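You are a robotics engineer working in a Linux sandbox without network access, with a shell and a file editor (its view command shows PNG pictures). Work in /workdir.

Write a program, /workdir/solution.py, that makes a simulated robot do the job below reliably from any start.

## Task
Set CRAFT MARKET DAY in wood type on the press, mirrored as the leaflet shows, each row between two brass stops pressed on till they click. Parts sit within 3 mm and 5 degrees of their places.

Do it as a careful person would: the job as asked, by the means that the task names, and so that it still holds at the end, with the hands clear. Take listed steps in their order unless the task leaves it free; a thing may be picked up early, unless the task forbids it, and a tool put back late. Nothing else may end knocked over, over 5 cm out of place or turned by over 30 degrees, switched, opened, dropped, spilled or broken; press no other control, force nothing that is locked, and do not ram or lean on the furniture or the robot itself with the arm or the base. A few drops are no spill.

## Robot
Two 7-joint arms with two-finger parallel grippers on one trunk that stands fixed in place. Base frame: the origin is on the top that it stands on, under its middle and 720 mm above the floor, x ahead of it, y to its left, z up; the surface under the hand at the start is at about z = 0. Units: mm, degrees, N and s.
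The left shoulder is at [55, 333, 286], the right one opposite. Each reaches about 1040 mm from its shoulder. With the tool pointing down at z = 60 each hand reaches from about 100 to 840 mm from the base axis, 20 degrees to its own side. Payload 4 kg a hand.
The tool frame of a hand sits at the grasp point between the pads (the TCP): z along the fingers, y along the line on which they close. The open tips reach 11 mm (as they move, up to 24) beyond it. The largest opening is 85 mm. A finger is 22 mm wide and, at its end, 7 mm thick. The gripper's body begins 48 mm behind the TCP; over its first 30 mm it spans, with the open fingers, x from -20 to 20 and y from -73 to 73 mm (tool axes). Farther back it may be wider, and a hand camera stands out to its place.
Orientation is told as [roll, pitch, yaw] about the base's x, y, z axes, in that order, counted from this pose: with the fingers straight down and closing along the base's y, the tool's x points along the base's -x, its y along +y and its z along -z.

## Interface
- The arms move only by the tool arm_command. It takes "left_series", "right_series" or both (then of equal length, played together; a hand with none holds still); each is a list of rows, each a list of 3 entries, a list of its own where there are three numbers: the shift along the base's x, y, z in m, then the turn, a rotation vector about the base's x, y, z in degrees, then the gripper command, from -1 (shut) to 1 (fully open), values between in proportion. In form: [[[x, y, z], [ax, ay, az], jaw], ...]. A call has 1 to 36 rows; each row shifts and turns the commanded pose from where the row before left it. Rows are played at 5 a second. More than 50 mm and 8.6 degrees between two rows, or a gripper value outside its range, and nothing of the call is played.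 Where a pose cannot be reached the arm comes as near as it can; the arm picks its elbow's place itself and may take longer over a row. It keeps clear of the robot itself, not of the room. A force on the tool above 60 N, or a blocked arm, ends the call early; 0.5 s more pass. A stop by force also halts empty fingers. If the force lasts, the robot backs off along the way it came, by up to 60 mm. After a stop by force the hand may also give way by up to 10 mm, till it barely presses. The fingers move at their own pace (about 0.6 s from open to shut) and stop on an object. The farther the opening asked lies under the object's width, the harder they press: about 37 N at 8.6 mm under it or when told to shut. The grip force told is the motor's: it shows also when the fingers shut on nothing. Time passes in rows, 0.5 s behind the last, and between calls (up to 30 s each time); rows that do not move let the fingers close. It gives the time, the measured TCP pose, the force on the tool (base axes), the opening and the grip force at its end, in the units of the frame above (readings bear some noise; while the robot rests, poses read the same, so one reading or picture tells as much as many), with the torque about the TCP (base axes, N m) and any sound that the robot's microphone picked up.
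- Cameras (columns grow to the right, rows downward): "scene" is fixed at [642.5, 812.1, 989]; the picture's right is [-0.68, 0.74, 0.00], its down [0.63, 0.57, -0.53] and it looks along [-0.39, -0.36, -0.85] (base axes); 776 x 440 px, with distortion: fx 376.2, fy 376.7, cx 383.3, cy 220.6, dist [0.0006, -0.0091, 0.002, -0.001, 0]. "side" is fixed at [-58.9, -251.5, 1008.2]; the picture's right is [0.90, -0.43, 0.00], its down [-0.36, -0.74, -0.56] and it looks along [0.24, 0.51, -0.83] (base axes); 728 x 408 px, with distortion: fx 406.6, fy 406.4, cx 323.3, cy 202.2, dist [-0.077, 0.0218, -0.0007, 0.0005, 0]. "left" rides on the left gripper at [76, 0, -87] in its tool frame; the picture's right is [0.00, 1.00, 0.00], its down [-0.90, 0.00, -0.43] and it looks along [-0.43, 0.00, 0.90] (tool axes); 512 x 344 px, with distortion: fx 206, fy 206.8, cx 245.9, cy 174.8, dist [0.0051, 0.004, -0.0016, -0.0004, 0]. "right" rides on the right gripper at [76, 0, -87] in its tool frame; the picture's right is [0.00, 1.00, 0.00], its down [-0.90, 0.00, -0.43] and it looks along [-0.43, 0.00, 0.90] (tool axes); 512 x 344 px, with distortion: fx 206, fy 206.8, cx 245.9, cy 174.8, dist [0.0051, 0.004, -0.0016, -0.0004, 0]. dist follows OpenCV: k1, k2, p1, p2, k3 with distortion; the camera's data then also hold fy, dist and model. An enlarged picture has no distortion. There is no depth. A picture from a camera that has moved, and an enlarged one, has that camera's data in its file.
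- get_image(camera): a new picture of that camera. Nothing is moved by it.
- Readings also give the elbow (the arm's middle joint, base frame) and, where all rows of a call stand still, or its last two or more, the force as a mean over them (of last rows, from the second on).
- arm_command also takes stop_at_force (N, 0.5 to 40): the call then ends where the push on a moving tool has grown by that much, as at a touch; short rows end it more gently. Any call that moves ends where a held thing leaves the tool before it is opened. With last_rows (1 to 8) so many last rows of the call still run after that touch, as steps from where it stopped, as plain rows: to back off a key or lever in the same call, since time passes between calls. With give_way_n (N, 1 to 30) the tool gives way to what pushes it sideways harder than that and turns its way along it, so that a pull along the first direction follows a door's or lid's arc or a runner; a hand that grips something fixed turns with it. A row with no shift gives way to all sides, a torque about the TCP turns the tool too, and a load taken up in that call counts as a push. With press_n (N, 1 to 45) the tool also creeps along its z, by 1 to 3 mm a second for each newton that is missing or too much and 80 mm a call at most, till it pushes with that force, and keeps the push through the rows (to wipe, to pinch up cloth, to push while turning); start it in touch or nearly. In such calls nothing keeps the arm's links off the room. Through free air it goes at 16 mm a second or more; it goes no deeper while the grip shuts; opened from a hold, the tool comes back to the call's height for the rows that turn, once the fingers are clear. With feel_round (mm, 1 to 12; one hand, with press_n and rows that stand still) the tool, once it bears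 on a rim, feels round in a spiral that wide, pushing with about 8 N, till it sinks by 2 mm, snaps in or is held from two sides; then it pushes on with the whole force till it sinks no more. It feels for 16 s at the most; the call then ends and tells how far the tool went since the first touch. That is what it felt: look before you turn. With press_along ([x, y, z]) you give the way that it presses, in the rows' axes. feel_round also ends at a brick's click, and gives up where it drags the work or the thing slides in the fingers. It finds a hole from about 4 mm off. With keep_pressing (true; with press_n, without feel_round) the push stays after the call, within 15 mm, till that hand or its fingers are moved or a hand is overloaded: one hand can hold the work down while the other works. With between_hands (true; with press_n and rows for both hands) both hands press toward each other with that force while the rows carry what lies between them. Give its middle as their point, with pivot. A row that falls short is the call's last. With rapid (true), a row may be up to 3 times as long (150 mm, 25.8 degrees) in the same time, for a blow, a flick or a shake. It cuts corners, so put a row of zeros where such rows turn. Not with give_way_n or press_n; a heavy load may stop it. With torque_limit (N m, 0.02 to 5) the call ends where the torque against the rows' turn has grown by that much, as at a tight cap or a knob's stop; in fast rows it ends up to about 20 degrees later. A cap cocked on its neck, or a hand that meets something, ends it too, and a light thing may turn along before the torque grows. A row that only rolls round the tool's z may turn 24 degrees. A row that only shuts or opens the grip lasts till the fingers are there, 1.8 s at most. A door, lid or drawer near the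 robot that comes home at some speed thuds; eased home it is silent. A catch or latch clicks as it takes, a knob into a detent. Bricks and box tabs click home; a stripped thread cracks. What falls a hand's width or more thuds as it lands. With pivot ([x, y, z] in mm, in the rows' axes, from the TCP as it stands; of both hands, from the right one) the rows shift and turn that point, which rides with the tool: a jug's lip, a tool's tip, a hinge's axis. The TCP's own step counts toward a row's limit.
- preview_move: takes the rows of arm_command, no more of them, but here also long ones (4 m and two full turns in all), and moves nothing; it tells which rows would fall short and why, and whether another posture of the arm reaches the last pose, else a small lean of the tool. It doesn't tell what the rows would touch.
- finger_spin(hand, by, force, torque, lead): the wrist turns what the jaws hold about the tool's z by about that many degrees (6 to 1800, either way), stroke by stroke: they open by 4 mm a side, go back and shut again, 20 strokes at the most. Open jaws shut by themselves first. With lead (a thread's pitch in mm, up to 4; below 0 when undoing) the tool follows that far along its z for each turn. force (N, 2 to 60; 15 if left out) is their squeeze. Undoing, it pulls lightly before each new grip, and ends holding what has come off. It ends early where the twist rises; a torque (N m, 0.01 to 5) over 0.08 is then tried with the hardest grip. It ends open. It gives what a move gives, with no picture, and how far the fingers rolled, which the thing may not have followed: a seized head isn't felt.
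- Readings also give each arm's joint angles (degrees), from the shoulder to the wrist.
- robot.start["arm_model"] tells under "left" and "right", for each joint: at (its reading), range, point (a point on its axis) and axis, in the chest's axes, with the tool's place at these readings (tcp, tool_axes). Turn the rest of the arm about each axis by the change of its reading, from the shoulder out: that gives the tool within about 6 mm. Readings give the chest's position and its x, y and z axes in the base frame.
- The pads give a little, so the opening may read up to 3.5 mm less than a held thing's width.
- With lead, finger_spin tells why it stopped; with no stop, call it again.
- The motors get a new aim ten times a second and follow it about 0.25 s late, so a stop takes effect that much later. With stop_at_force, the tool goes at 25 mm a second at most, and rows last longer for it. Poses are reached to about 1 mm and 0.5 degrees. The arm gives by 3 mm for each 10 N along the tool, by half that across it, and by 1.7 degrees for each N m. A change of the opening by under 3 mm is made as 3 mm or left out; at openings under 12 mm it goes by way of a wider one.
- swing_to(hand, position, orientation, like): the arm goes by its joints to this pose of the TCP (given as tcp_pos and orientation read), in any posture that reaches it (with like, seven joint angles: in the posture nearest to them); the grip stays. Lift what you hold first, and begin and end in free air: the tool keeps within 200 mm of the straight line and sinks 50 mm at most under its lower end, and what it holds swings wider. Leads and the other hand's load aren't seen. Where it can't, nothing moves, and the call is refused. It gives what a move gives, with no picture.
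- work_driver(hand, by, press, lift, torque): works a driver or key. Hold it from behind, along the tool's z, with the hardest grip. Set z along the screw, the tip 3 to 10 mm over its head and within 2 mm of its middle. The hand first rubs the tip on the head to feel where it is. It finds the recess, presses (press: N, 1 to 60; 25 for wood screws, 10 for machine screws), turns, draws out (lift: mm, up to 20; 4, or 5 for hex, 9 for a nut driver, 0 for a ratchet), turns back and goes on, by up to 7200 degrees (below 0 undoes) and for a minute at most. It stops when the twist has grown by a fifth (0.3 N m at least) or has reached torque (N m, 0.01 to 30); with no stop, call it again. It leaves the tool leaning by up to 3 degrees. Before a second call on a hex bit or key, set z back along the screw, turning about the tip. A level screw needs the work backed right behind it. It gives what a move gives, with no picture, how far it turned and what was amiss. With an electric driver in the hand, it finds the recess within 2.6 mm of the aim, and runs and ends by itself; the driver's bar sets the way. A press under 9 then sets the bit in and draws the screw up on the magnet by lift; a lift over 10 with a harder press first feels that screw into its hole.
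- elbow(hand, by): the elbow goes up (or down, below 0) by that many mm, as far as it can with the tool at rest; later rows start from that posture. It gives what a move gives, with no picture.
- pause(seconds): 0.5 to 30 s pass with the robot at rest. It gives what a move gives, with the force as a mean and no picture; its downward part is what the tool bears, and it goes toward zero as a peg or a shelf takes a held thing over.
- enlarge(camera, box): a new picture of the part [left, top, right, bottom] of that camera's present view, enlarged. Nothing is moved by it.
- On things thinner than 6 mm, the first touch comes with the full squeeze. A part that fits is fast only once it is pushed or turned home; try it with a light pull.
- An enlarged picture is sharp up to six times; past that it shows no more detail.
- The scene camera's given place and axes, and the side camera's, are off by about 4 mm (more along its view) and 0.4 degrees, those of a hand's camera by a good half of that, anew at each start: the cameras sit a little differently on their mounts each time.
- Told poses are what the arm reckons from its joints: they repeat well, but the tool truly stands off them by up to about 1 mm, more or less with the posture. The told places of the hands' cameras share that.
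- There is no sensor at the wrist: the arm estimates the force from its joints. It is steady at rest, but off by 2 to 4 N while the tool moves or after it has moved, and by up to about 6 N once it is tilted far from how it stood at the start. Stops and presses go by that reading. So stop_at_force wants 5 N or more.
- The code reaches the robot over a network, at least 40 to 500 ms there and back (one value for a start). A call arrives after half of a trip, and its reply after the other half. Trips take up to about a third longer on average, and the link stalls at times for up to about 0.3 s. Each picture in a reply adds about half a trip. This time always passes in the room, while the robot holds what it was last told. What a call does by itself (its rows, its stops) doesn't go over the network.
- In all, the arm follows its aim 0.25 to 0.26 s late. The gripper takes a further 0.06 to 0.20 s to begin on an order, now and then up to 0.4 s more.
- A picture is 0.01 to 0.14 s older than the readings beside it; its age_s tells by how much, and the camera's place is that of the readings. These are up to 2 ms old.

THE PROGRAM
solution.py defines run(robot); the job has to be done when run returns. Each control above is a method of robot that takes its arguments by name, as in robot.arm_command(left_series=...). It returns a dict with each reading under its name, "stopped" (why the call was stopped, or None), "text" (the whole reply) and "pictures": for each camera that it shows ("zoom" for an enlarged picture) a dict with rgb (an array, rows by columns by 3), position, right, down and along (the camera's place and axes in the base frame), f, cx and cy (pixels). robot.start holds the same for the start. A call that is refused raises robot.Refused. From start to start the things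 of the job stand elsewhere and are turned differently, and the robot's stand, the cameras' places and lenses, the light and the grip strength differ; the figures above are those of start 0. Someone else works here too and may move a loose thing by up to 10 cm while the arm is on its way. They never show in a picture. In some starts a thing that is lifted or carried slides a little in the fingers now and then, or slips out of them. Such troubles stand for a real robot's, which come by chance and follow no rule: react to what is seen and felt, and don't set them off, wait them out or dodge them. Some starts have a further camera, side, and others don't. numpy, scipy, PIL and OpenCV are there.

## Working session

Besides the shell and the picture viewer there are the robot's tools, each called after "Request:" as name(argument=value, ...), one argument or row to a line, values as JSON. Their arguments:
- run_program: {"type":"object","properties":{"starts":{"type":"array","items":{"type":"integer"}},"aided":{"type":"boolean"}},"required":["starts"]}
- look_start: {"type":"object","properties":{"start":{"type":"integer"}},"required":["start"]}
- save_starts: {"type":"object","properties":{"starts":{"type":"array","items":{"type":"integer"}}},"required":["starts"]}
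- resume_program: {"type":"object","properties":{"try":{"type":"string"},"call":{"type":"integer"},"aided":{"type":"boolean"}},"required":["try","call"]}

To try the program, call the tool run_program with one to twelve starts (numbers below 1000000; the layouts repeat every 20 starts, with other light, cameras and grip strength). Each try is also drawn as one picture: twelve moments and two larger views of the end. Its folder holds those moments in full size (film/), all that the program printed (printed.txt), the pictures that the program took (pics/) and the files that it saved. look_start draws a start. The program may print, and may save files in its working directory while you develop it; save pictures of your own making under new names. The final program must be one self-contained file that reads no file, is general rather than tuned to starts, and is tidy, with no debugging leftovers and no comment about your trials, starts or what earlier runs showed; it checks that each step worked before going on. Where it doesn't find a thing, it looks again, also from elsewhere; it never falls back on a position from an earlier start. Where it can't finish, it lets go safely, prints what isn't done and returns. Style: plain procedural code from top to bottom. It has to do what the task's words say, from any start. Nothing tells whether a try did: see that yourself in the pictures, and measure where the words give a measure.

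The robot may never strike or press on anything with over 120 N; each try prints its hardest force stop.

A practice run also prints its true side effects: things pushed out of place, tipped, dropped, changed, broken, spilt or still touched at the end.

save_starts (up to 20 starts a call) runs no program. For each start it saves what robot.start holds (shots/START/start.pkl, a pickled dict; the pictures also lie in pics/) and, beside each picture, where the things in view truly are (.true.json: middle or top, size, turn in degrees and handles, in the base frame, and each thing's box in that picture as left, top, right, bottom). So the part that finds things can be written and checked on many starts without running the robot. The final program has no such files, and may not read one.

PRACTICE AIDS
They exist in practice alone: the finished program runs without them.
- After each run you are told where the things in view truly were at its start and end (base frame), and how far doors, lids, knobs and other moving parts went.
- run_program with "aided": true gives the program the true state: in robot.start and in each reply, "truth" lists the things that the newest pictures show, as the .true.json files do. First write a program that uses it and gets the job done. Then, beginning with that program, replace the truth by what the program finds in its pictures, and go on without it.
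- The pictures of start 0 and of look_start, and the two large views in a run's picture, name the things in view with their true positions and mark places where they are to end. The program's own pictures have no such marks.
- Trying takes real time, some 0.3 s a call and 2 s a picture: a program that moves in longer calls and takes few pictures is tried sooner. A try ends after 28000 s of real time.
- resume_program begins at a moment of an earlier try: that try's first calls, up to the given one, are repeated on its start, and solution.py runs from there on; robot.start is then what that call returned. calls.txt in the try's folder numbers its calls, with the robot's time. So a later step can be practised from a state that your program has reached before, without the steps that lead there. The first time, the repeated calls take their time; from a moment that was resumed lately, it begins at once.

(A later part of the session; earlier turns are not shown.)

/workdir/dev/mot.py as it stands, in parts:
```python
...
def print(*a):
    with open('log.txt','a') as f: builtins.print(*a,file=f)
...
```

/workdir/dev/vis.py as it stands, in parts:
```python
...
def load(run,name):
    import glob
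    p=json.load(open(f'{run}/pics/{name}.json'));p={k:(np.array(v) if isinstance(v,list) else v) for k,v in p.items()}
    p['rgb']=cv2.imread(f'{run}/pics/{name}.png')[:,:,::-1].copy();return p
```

```bash
cd /workdir; cat runs/009_start5/log.txt | cut -c1-330; ls dev; wc -l dev/*.py
```

```text
swing left [ 60 720 300] err [-0.3 -0.4 -0.2] [ 0.   0.2 -0.1] None q [-86.7, 12.0, 4.2, 94.3, -0.7, 73.7, -88.9] [-90.  12.  -0.  94.   0.  74. -90.] 0.0 t 4.1
swing right [260 250 150] err [0.2 0.8 0.2] [ 0.1  0.1 -0.1] None q [66.7, 37.6, -0.4, 87.1, -12.5, 37.5, 31.7] [ 67.  37.  -0.  87. -13.  37.  32.] 0.0 t 9.9
hold [260.1, 250.6, 149.8] 85.2 0.1 [0.9, 1.0, -0.2] None 11.2
R 85 20 352 right FS: row 2 (row 2: the arm would meet the robot's body; short by 84.0 mm and 0.0 degrees; NOPOST)
R 85 20 300 right FS: row 2 (row 2: the arm would meet the robot's body; short by 70.0 mm and 0.0 degrees; NOPOST)
R 85 40 335 right FS: row 2 (row 2: the arm would meet the robot's body; short by 81.0 mm and 0.0 degrees; NOPOST)
hold [260.1, 250.6, 149.8] 56.4 0.2 [0.8, 1.1, -0.3] None 13.1
R 56 20 352 right FS: row 2 (row 2: the arm would meet the robot's body; short by 78.0 mm and 0.0 degrees; NOPOST)
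R 56 20 300 right FS: row 2 (row 2: the arm would meet the robot's body; short by 59.0 mm and 0.0 degrees; NOPOST)
R 56 40 335 right FS: row 2 (row 2: the arm would meet the robot's body; short by 69.0 mm and 0.0 degrees; NOPOST)
hold [260.1, 250.6, 149.7] 20.4 0.1 [0.8, 1.0, -0.3] None 15.0
R 20 20 352 right FS: row 2 (row 2: the arm would meet the robot's body; short by 75.0 mm and 0.0 degrees; NOPOST)
R 20 20 300 right FS: row 2 (row 2: the arm would meet the robot's body; short by 50.0 mm and 0.0 degrees; NOPOST)
R 20 40 335 right FS: row 2 (row 2: the arm would meet the robot's body; short by 64.0 mm and 0.0 degrees; NOPOST)
jaw in rows right FS: row 2 (row 2: the arm would meet the robot's body; short by 75.0 mm and 0.0 degrees; NOPOST)
R20 200 every row is in reach
R20 195 every row is in reach
R20 190 every row is in reach
R20 185 every row is in reach
R20 180 right FS: row 1, 2 (row 1: the arm would meet the robot's body; short by 7.0 mm and 0.0 degrees; NOPOST; it does with the tool turned by [0.0, 14.0, 5.0] )
R20 175 right FS: row 1, 2 (row 1: the arm would meet the robot's body; short by 15.0 mm and 0.0 degrees; NOPOST; it does with the tool turned by [0.0, 14.0, 5.0] )
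R20 170 right FS: row 1, 2 (row 1: the arm would meet the robot's body; short by 23.0 mm and 0.0 degrees; NOPOST; it does with the tool turned by [0.0, 14.0, 5.0] )
R20 165 right FS: row 1, 2 (row 1: the arm would meet the robot's body; short by 28.0 mm and 0.0 degrees; NOPOST; it does with the tool turned by [0.0, 14.0, 5.0] )
swing right [250   0 150] err [ 0.1 -0.1 -0.4] [ 0.  -0.1  0.1] None q [59.5, 21.5, -0.5, 112.4, 0.3, 46.1, 119.9] [ 60.  22.  -0. 112.   0.  46. 120.] 0.0 t 20.9
hold [250.0, -0.0, 149.6] 60.0 0.1 [0.7, 0.8, 0.8] None 22.7
mast 180 26 right FS: row 2, 3 (row 2: joint 6, 7 at its end ; short by 1.0 mm and 49.0 degrees; NOPOST)
mast 90 26 right FS: row 3 (row 3: the arm would meet the robot's body; short by 105.0 mm and 0.0 degrees; NOPOST)
mast 180 200 right FS: row 2, 3 (row 2: joint 6, 7 at its end ; short by 1.0 mm and 48.0 degrees; NOPOST; it does with the tool turned by [-21.0, 21.0, 0.0] )
mast 180 350 right FS: row 2, 3 (row 2: joint 6, 7 at its end ; short by 1.0 mm and 61.0 degrees; another posture of the arm reaches the last pose)
swing right [ 330 -330  300] err [-0.3  0.1 -0.4] [0.1 0.  0.1] None q [-41.8, -4.0, -38.0, 110.9, -2.7, 72.3, -175.2] [  -1.   -4.   -1.  112.   -0.   72. -175.] 24.0 t 38.5
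swing left [200 420 150] err [-0.7 -0.1  0.2] [0.1 0.4 0. ] None q [-67.3, 29.2, -2.1, 125.6, -17.3, 68.3, 167.7] [-66.  29.  -0. 126. -18.  69. 169.] 0.0 t 52.1
hold [199.2, 420.0, 150.1] 56.4 0.1 [-0.4, -5.3, 0.2] None 53.9
L 56 45 335 left FS: row 2 (row 2: the arm would meet the robot's body; short by 68.0 mm and 0.0 degrees; NOPOST)
L 56 55 335 left FS: row 2 (row 2: the arm would meet the robot's body; short by 65.0 mm and 0.0 degrees; NOPOST)
L 56 40 366 left FS: row 2 (row 2: the arm would meet the robot's body; short by 49.0 mm and 0.0 degrees; NOPOST)
L 56 50 366 left FS: row 2 (row 2: the arm would meet the robot's body; short by 46.0 mm and 0.0 degrees; NOPOST)
hold [199.2, 420.0, 150.1] 20.4 0.0 [-0.5, -5.3, 0.1] None 55.8
L 20 45 335 left FS: row 2 (row 2: the arm would meet the robot's body; short by 58.0 mm and 0.0 degrees; NOPOST)
L 20 55 335 left FS: row 2 (row 2: the arm would meet the robot's body; short by 53.0 mm and 0.0 degrees; NOPOST)
L 20 40 366 left FS: row 2 (row 2: the arm would meet the robot's body; short by 35.0 mm and 0.0 degrees; NOPOST)
L 20 50 366 left FS: row 2 (row 2: the arm would meet the robot's body; short by 30.0 mm and 0.0 degrees; NOPOST)
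hold [199.2, 420.0, 150.1] 56.4 0.1 [-0.6, -5.2, 0.3] None 57.9
move left [230 335  70] err [ 0.5 -0.2  0.1] [ 0.  -0.1  0.2] None q [-75.0, 49.4, -27.0, 134.6, -15.6, 40.8, 154.7] F [-0.9, -3.9, -1.2] w 56.4 t 59.4
swing left [330 480 200] err [-0.3  0.4  0.1] [-0.2 -0.   0.2] None q [-26.6, 8.2, 3.3, 119.6, -0.8, 52.4, -149.8] [ -29.    8.    0.  120.   -0.   52. -151.] 0.0 t 75.6
swing right [330 180 200] err [-0.1 -0.2 -0.3] [ 0.   0.3 -0. ] None q [45.2, 27.7, -2.4, 112.3, -82.0, 28.2, -65.3] [ 47.  28.  -0. 112. -83.  29. -65.] 0.0 t 81.9
swing left [330 480 200] err [ 0.2  0.  -0.1] [ 0.2 -0.1  0.3] None q [-31.4, 8.2, -2.5, 119.6, 0.7, 51.9, 118.2] [-29.   8.  -0. 120.   0.  52. 119.] 0.0 t 96.2
a.png
ba18.pkl
e1.py
e2.py
e3.py
e4.py
e5.py
kin.py
lay.py
m_left.png
m_right.png
m_scene.png
m_side.png
mont.py
mot.py
press0.pkl
r18.png
r5.png
t1.py
t2.py
t3.py
t4.py
t5.py
t6.py
t7.py
t8.py
vis.py
y21.png
y22.png
   22 dev/e1.py
   34 dev/e2.py
   48 dev/e3.py
   35 dev/e4.py
   37 dev/e5.py
   34 dev/kin.py
    9 dev/lay.py
   16 dev/mont.py
   68 dev/mot.py
   11 dev/t1.py
   17 dev/t2.py
   44 dev/t3.py
   44 dev/t4.py
   33 dev/t5.py
   42 dev/t6.py
   15 dev/t7.py
   42 dev/t8.py
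   30 dev/vis.py
  581 total
```

```bash
cd /workdir; cat dev/kin.py dev/mot.py dev/vis.py dev/t6.py dev/e5.py
```

```text
import numpy as np, cv2, math, pickle
from scipy.spatial.transform import Rotation as Rot
DOWN=np.diag([-1.,1.,-1.])
def rot(v):
    return cv2.Rodrigues(np.radians(np.asarray(v,float)))[0]
def rotvec(R):
    return np.degrees(Rot.from_matrix(R).as_rotvec())
def from_rpy(o):
    return Rot.from_euler('xyz',o,degrees=True).as_matrix()@DOWN
def to_rpy(R):
    return Rot.from_matrix(R@DOWN).as_euler('xyz',degrees=True)
def arm_model(start,hand):
    m=start['arm_model'][hand]; c=np.array(start['chest position'],float); A=np.array(start['chest axes'],float).T
    ax=np.array(m['axis'])@A.T; ax/=np.linalg.norm(ax,axis=1)[:,None]
    return dict(at=np.array(m['at']),range=np.array(m['range']),point=np.array(m['point'])@A.T+c,axis=ax,tcp=A@np.array(m['tcp'])+c,R=A@np.array(m['tool_axes']).T)
def fk(m,q):
    R=np.eye(3);t=np.zeros(3);P=np.zeros((7,3));A=np.zeros((7,3))
    for i in range(7):
        P[i]=R@m['point'][i]+t;A[i]=R@m['axis'][i]
        R=R@rot(m['axis'][i]*(q[i]-m['at'][i]));t=P[i]-R@m['point'][i]
    return R@m['tcp']+t,R@m['R'],P,A
def ik(m,p,R,q0,n=60):
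    q=np.array(q0,float)
    for it in range(n):
        tp,tR,P,A=fk(m,q)
        e=np.r_[p-tp,300*np.radians(rotvec(R@tR.T))]
        J=np.vstack([np.cross(A,tp-P).T,300*A.T])
        Ji=J.T@np.linalg.inv(J@J.T+100*np.eye(6))
        z=np.zeros(7);z[2]=-0.5*np.radians(q[2])
        dq=Ji@e+(np.eye(7)-Ji@J)@z
        dq=np.degrees(dq);dq*=min(1,25/(abs(dq).max()+1e-9))
        q=np.clip(q+dq,m['range'][:,0],m['range'][:,1])
        if abs(dq).max()<0.02:break
    return q,np.linalg.norm(e)
ST={}
def init(robot):
    ST['robot']=robot;ST['r']=robot.start;ST['jaw']={'left':1.,'right':1.};ST['pics']=[]
    ST['m']={h:arm_model(robot.start,h) for h in ('left','right')} if 'arm_model' in robot.start else None
def pose(h):
    return np.array(ST['r'][h+'_tcp_pos'],float),from_rpy(ST['r'][h+'_orientation'])
def rows_to(p0,R0,p,R,jaw,step=40,turn=8):
    d=np.asarray(p,float)-p0;v=rotvec(R@R0.T)
    n=max(1,math.ceil(np.linalg.norm(d)/step),math.ceil(np.linalg.norm(v)/turn))
    return [[list(d/n/1000),list(v/n),jaw]]*n
def move(h,p,R,jaw=None,step=40,**kw):
    if jaw is not None: ST['jaw'][h]=jaw
    rows=rows_to(*pose(h),p,R,ST['jaw'][h],step)
    for i in range(0,len(rows),36):
        ST['r']=ST['robot'].arm_command(**{h+'_series':rows[i:i+36]},**kw)
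    r=ST['r'];pp,RR=pose(h)
    print('move',h,np.round(p,1),'err',np.round(pp-p,1),np.round(rotvec(RR@R.T),1),r['stopped'],'q',r[h+'_joint angles'],'F',r[h+'_ft_force'],'w',r[h+'_gripper_width'],'t',r['clock'])
    return r
def q_guess(h,p):
    b=ST['m'][h]['point'][0];a=np.degrees(np.arctan2(p[1]-b[1],p[0]-b[0]))
    return [a*ST['m'][h]['axis'][0][2],30,0,90,0,60,0]
def solve(h,p,R):
    best=None
    for q7 in (-120,0,120):
        q0=q_guess(h,p);q0[6]=q7
        q,e=ik(ST['m'][h],np.array(p,float),R,q0)
        if best is None or e<best[1]-0.1:best=(q,e)
    return best
def swing(h,p,R):
    q,e=solve(h,p,R)
    try:
        ST['r']=r=ST['robot'].swing_to(hand=h,position=list(map(float,p)),orientation=list(to_rpy(R)),like=list(q))
    except ST['robot'].Refused as ex:
        print('swing refused',h,p,np.round(q),e,ex);return False
    pp,RR=pose(h)
    print('swing',h,np.round(p,1),'err',np.round(pp-p,1),np.round(rotvec(RR@R.T),1),r['stopped'],'q',r[h+'_joint angles'],np.round(q),round(e,1),'t',r['clock'])
    return True
def snap(cam,box=None,tag=''):
    r=ST['robot'].get_image(camera=cam) if box is None else ST['robot'].enlarge(camera=cam,box=[int(b) for b in box])
    p=r['pictures'][cam if box is None else 'zoom'];p['tag']=tag;p['cam']=cam
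    if cam in ('left','right'):p['pose']=pose(cam)
    ST['pics'].append(p);return p
def save(name='pics.pkl'):
    pickle.dump(ST['pics'],open(name,'wb'))
def tool(yaw,tilt=0):
    return rot([0,0,yaw])@DOWN@rot([0,tilt,0])
CAM=np.array([76,0,-87.])
def view(h,c,yaw,tilt=25.4):
    R=tool(yaw,tilt);return np.array(c,float)-R@CAM,R
def proj(p,X):
    d=np.asarray(X,float)-p['position'];z=d@p['along']
    return np.stack([p['cx']+p['f']*(d@p['right'])/z,p['cy']+p.get('fy',p['f'])*(d@p['down'])/z],-1)
def zoom_at(h,X,k,tag=''):
    p,R=pose(h);c=dict(position=p+R@CAM,right=R@[0,1,0],down=R@[-0.9033,0,-0.429],along=R@[-0.429,0,0.9033],f=206,cx=245.9,cy=174.8)
    u,v=proj(c,X);w,hh=256/k,172/k
    u=np.clip(u,w,512-w);v=np.clip(v,hh,344-hh)
    return snap(h,[round(u-w),round(v-hh),round(u+w),round(v+hh)],tag)
import builtins
def print(*a):
    with open('log.txt','a') as f: builtins.print(*a,file=f)
MOUNT=np.array([[0,1,0],[-0.9033,0,-0.429],[-0.429,0,0.9033]])
def cam_tool(p):
    R=np.stack([p['right'],p['down'],p['along']],1)@MOUNT
    return p['position']-R@CAM,R
def hold(h,jaw,n=4,**kw):
    ST['jaw'][h]=jaw;ST['r']=r=ST['robot'].arm_command(**{h+'_series':[[[0,0,0],[0,0,0],jaw]]*n},**kw)
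    print('hold',r[h+'_tcp_pos'],r[h+'_gripper_width'],r[h+'_grasp_force'],r[h+'_ft_force'],r['stopped'],r['clock']);return r
def jaw(w): return w/42.5-1
import numpy as np, cv2, pickle, json
np.set_printoptions(precision=2,suppress=True,linewidth=170)
def project(p,X):
    d=np.asarray(X,float)-p['position'];z=np.maximum(d@p['along'],1e-3)
    x,y=d@p['right']/z,d@p['down']/z
    if p.get('dist') is not None:
        k1,k2,p1,p2,k3=p['dist'];r=x*x+y*y;s=1+k1*r+k2*r*r+k3*r**3
        x,y=x*s+2*p1*x*y+p2*(r+2*x*x),y*s+p1*(r+2*y*y)+2*p2*x*y
    return np.stack([p['cx']+p['f']*x,p['cy']+p.get('fy',p['f'])*y],-1)
def ray(p,uv):
    d=p['along']+p['right']*(uv[0]-p['cx'])/p['f']+p['down']*(uv[1]-p['cy'])/p.get('fy',p['f'])
    return d/np.linalg.norm(d)
def tri(obs):
    A=0;b=0
    for p,uv in obs:
        d=ray(p,uv);M=np.eye(3)-np.outer(d,d);A=A+M;b=b+M@p['position']
    X=np.linalg.solve(A,b)
    return X,[float(np.round(np.linalg.norm(project(p,X)-uv),1)) for p,uv in obs]
def onplane(p,uv,z):
    d=ray(p,uv);return p['position']+d*(z-p['position'][2])/d[2]
def rectify(p,c,yaw,w,h,z,s):
    u,v=np.meshgrid((np.arange(int(w*s))+.5)/s-w/2,h/2-(np.arange(int(h*s))+.5)/s)
    a=np.radians(yaw)
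    X=np.stack([c[0]+u*np.cos(a)-v*np.sin(a),c[1]+u*np.sin(a)+v*np.cos(a),u*0+z],-1)
    m=project(p,X).astype(np.float32)
    return cv2.remap(p['rgb'],m[...,0],m[...,1],cv2.INTER_CUBIC)
def load(run,name):
    import glob
    p=json.load(open(f'{run}/pics/{name}.json'));p={k:(np.array(v) if isinstance(v,list) else v) for k,v in p.items()}
    p['rgb']=cv2.imread(f'{run}/pics/{name}.png')[:,:,::-1].copy();return p
exec(open('dev/vis.py').read())
import time
def tones(rgb):
    l=np.log(np.asarray(rgb,np.float32)+12)
    return np.stack([0.35*l.mean(-1),l[...,1]-0.5*(l[...,0]+l[...,2]),0.7*(l[...,2]-l[...,0])],-1)
def plan_view(p,lo,size,z,mm):
    x,y=np.meshgrid(lo[0]+mm*np.arange(size[0]),lo[1]+mm*np.arange(size[1]))
    X=np.stack([x,y,np.full(x.shape,z)],-1);uv=project(p,X).astype(np.float32)
    h,w=p['rgb'].shape[:2];d=X-p['position']
    ok=(uv[...,0]>=0)&(uv[...,0]<=w-1)&(uv[...,1]>=0)&(uv[...,1]<=h-1)&(d@p['along']>0.5*np.linalg.norm(d,axis=-1))
    return cv2.remap(p['rgb'],uv[...,0],uv[...,1],cv2.INTER_LINEAR),ok
def template(mm):
    t=np.empty((440,440,3),np.uint8);t[:]=(75,105,75)
    def box(x0,x1,y0,y1,c):t[220+y0:220+y1,220+x0:220+x1]=c
    box(-172,172,-118,200,(45,60,90));box(-150,150,-113,112,(90,88,88))
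    for s in(-158,158):box(s-7,s+7,-115,140,(200,195,190))
    for y in(-72,0,72):box(-148,148,y-4,y+4,(210,205,200))
    box(-40,40,-111,-104,(190,60,60));box(-150,150,160,200,(50,48,50))
    return t
def find_press(pics):
    mm=5;lo=(-300,-950);size=(270,380)
    T=template(mm);views=[]
    for p in pics:
        im,ok=plan_view(p,lo,(size[0]*2,size[1]*2),26,mm/2)
        f=cv2.resize(tones(im),size,interpolation=cv2.INTER_AREA);ok=cv2.resize(ok.astype(np.float32),size)
        f=f-cv2.GaussianBlur(f*ok[...,None],(0,0),8)/(cv2.GaussianBlur(ok,(0,0),8)[...,None]+1e-3)
        views.append(np.clip(f,-.3,.3)*ok[...,None])
    V=sum(views);out=[]
    for a in range(0,360,3):
        t=cv2.warpAffine(T,cv2.getRotationMatrix2D((220,220),-a,1),(440,440),borderValue=(75,105,75))
        t=cv2.resize(tones(t),(88,88),interpolation=cv2.INTER_AREA);t=t-cv2.GaussianBlur(t,(0,0),8)
        s=cv2.matchTemplate(V,t,cv2.TM_CCORR)/(t*t).sum()
        j,i=np.unravel_index(s.argmax(),s.shape);out.append((float(s[j,i]),lo[0]+mm*(i+43.75),lo[1]+mm*(j+43.75),a))
    return sorted(out,reverse=True)
if __name__=='__main__':
  R={}
  for s in range(20):
    d=pickle.load(open(f'shots/{s}/start.pkl','rb'))['pictures'];t=time.time()
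    o=find_press([d[k] for k in d]);o2=find_press([d[k] for k in d if k!='side'])
    f=lambda o:(np.array(o[0]),round([c for c in o if abs((c[3]-o[0][3]+180)%360-180)>20][0][0],2))
    print(s,*f(o),*f(o2),round(time.time()-t,1));R[s]=o[0][1:]
  pickle.dump(R,open('dev/press0.pkl','wb'))
def pv(h,way,j):
    p0,R0=pose(h);rows=[]
    for p,R in way:
        rows.append([list((np.array(p)-p0)/1000),list(rotvec(R@R0.T)),j]);p0,R0=np.array(p,float),R
    t=ST['robot'].preview_move(**{h+'_series':rows})['text']
    return t.replace('hand would fall short','FS').replace('(1 is at the shoulder)','').replace('no clear posture reaches the last pose from here','NOPOST').replace('degrees about the base axes','')
def run(robot):
    init(robot)
    swing('left',[60,720,300],tool(0))
    swing('right',[260,250,150],tool(-90,20))
    for w in (85,56,20):
        hold('right',jaw(w))
        for tilt,y in ((20,352),(20,300),(40,335)):
            R=tool(-90,tilt);print('R',w,tilt,y,pv('right',[([230,y,44],R),([110,y,44],R)],jaw(w)))
    print('jaw in rows',pv('right',[([230,352,44],tool(-90,20)),([110,352,44],tool(-90,20))],1))
    for x in (200,195,190,185,180,175,170,165):
        R=tool(-90,20);print('R20',x,pv('right',[([x,352,90],R),([x,352,44],R)],jaw(20)))
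    # mast
    swing('right',[250,0,150],tool(0,0));hold('right',jaw(60))
    for yaw,z,y in ((180,26,0),(90,26,0),(180,200,0),(180,350,0)):
        R=tool(yaw);print('mast',yaw,z,pv('right',[([250,y,z],tool(yaw/2)),([250,y,z],R),([0,y,z],R)],jaw(60)))
    swing('right',[330,-330,300],tool(0))
    swing('left',[200,420,150],tool(90,45))
    for w in (56,20):
        hold('left',jaw(w))
        for tilt,y in ((45,335),(55,335),(40,366),(50,366)):
            R=tool(90,tilt);print('L',w,tilt,y,pv('left',[([230,y,44],R),([110,y,44],R)],jaw(w)))
    hold('left',jaw(56))
    move('left',[230,335,70],tool(90,50))
    p=robot.start['pictures']['side'];u,v=proj(p,[200,400,120]);snap('side',[u-90,v-50,u+90,v+50])
    p=robot.start['pictures']['scene'];u,v=proj(p,[200,400,120]);snap('scene',[u-120,v-70,u+120,v+70])
    swing('left',[330,480,200],tool(0))
    swing('right',[330,180,200],tool(90,-45))
    snap('right',[128,86,384,258])
    swing('left',[330,480,200],tool(90))
    snap('right',[128,86,384,258])
    save()
```

```bash
cd /workdir; cat dev/mont.py; cat > dev/show.py <<'E'
import sys,pickle,cv2,numpy as np
def sheet(ims,cols,name,scale=1):
    h=max(i.shape[0] for i in ims);w=max(i.shape[1] for i in ims);rows=-(-len(ims)//cols)
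    o=np.zeros((rows*h,cols*w,3),np.uint8)
    for k,i in enumerate(ims):o[k//cols*h:k//cols*h+i.shape[0],k%cols*w:k%cols*w+i.shape[1]]=i
    if scale!=1:o=cv2.resize(o,None,fx=scale,fy=scale,interpolation=cv2.INTER_AREA if scale<1 else cv2.INTER_CUBIC)
    cv2.imwrite(name,o[:,:,::-1])
if __name__=='__main__':
    P=pickle.load(open(sys.argv[1],'rb'));idx=[int(a) for a in sys.argv[3:]] or range(len(P))
    sheet([P[i]['rgb'] for i in idx],int(sys.argv[2]),'dev/a.png')
E
python3 dev/show.py runs/009_start5/pics.pkl 2
```

```text
import pickle,numpy as np,cv2,sys
for cam,sc in (('scene',0.65),('left',1),('right',1),('side',0.65)):
    ims=[]
    for s in range(20):
        d=pickle.load(open(f'shots/{s}/start.pkl','rb'))
        if cam in d['pictures']:
            im=d['pictures'][cam]['rgb'][:,:,::-1]
            im=cv2.resize(im,(400,int(400*im.shape[0]/im.shape[1])),interpolation=cv2.INTER_AREA)
            im=cv2.resize(im,(400,250))
        else: im=np.zeros((250,400,3),np.uint8)
        im=im.copy(); cv2.putText(im,str(s),(5,20),0,0.7,(0,255,255),2)
        ims.append(im)
    cv2.imwrite(f'dev/m_{cam}.png',np.vstack([np.hstack(ims[i*4:i*4+4]) for i in range(5)]))
for s in range(20):
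    d=pickle.load(open(f'shots/{s}/start.pkl','rb'))
    print(s,d['left_tcp_pos'],d['right_tcp_pos'],d['chest position'],{c:(p['rgb'].shape,p['f']) for c,p in d['pictures'].items()},d['pictures']['scene']['position'])
```

View /workdir/dev/a.png

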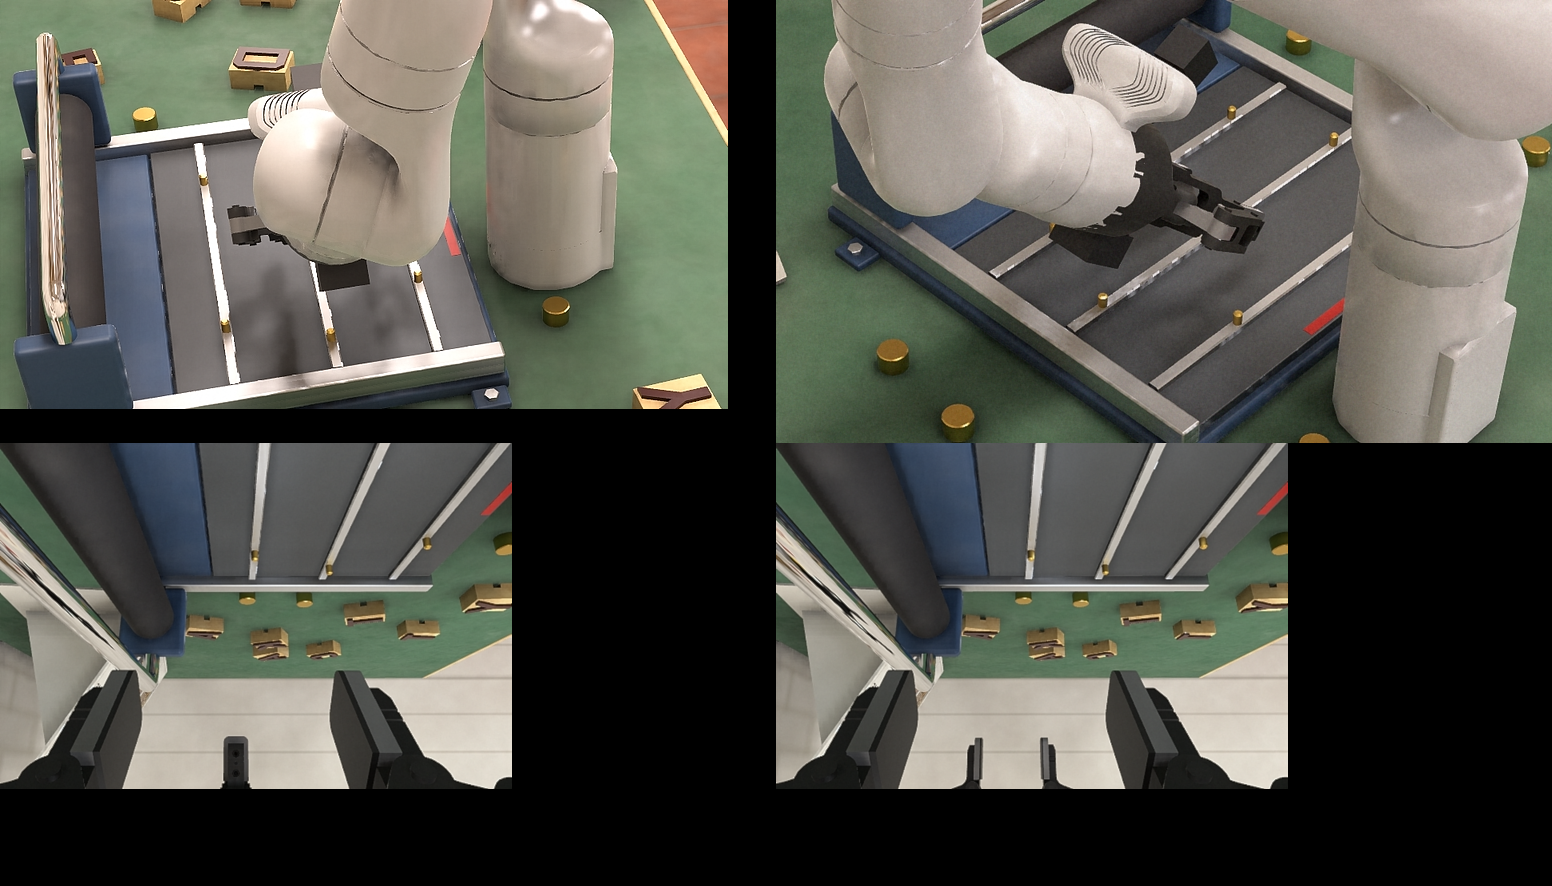

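```bash
cd /workdir; python3 - <<'E'
import pickle,sys
sys.path.insert(0,'dev')
from show import sheet
for r in ('005_start5','006_start18','007_start18','008_start18'):
    P=pickle.load(open(f'runs/{r}/pics.pkl','rb'))
    print(r,[(i,p['cam'][0],p['tag'],int(p['f'])) for i,p in enumerate(P)])
E
```

```text
005_start5 [(0, 'l', 'c', 1211), (1, 'l', 'a', 1213), (2, 'l', 't', 1227), (3, 'l', 'k', 1211), (4, 'l', 'y', 1227), (5, 'r', 'r', 1213), (6, 'r', 'f', 1211), (7, 'r', 'm', 1211), (8, 'r', 'e', 1212), (9, 'r', 'd', 1227), (10, 'r', 's', 1211), (11, 'r', 'press', 206), (12, 'r', 'press', 351), (13, 'r', 'press', 206), (14, 'r', 'press', 351), (15, 'r', 'press', 206), (16, 'r', 'press', 351), (17, 'r', 'press', 206), (18, 'r', 'press', 351), (19, 'r', 'press', 206), (20, 'r', 'press', 353), (21, 's', '', 595), (22, 's', '', 394)]
006_start18 [(0, 'l', 'pin0', 1212), (1, 'l', 'pin1', 1213), (2, 'l', 'pin2', 1213), (3, 'l', 'pin3', 1212), (4, 'l', 'pin4', 1213), (5, 'l', 'pin5', 1213), (6, 'l', 'all', 269), (7, 'l', 'pin0', 1213), (8, 'l', 'pin1', 1214), (9, 'l', 'pin2', 1212), (10, 'l', 'pin3', 1213), (11, 'l', 'pin4', 1212), (12, 'l', 'pin5', 1213), (13, 'l', 'all', 269), (14, 'l', 'pin0', 1213), (15, 'l', 'pin1', 1212), (16, 'l', 'pin2', 1213), (17, 'l', 'pin3', 1213), (18, 'l', 'pin4', 1213), (19, 'l', 'pin5', 1213), (20, 'l', 'all', 270), (21, 'l', 'yside', 1213), (22, 'l', 'yside', 1212), (23, 's', 'hand', 1429), (24, 's', 'hand', 1632), (25, 's', 'hand', 1429), (26, 's', 'hand', 1632), (27, 's', 'mast', 2501), (28, 's', 'carriage', 1254), (29, 's', 'mast', 2851), (30, 's', 'carriage', 1434)]
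007_start18 [(0, 'l', 'all', 391), (1, 'l', 'all', 391), (2, 'l', 'all', 393), (3, 'l', 'all', 391), (4, 'l', 'all', 391), (5, 'l', 'all', 393), (6, 'l', 'all', 391), (7, 'l', 'all', 393), (8, 'l', 'all', 393), (9, 'l', 'open', 413), (10, 'l', 'shut', 413), (11, 'l', 'held', 694), (12, 'l', 'over', 413), (13, 'l', 'down', 413), (14, 'l', 'rel', 413), (15, 'l', 'after', 413), (16, 'l', 'room', 206), (17, 'l', 'room', 206), (18, 'l', 'room', 206)]
008_start18 [(0, 'l', 'stop', 620), (1, 'l', 'stop', 617), (2, 'l', 'shut', 620), (3, 'l', 'over', 620), (4, 'l', 'touch', 620), (5, 'l', 'pressed', 617), (6, 'l', 'pressed2', 617), (7, 'l', 'after', 824), (8, 'l', 'after', 621)]
```

```bash
cd /workdir; python3 - <<'E'
import pickle,sys
sys.path.insert(0,'dev')
from show import sheet
L=lambda r:pickle.load(open(f'runs/{r}/pics.pkl','rb'))
a,b,c=L('005_start5'),L('007_start18'),L('008_start18')
sheet([p['rgb'] for p in (a[12],a[16],a[3],b[0],b[4],b[9],b[11],b[12],b[15],c[1],c[2],c[3])],3,'dev/a.png')
E
```

```text
(no output)
```

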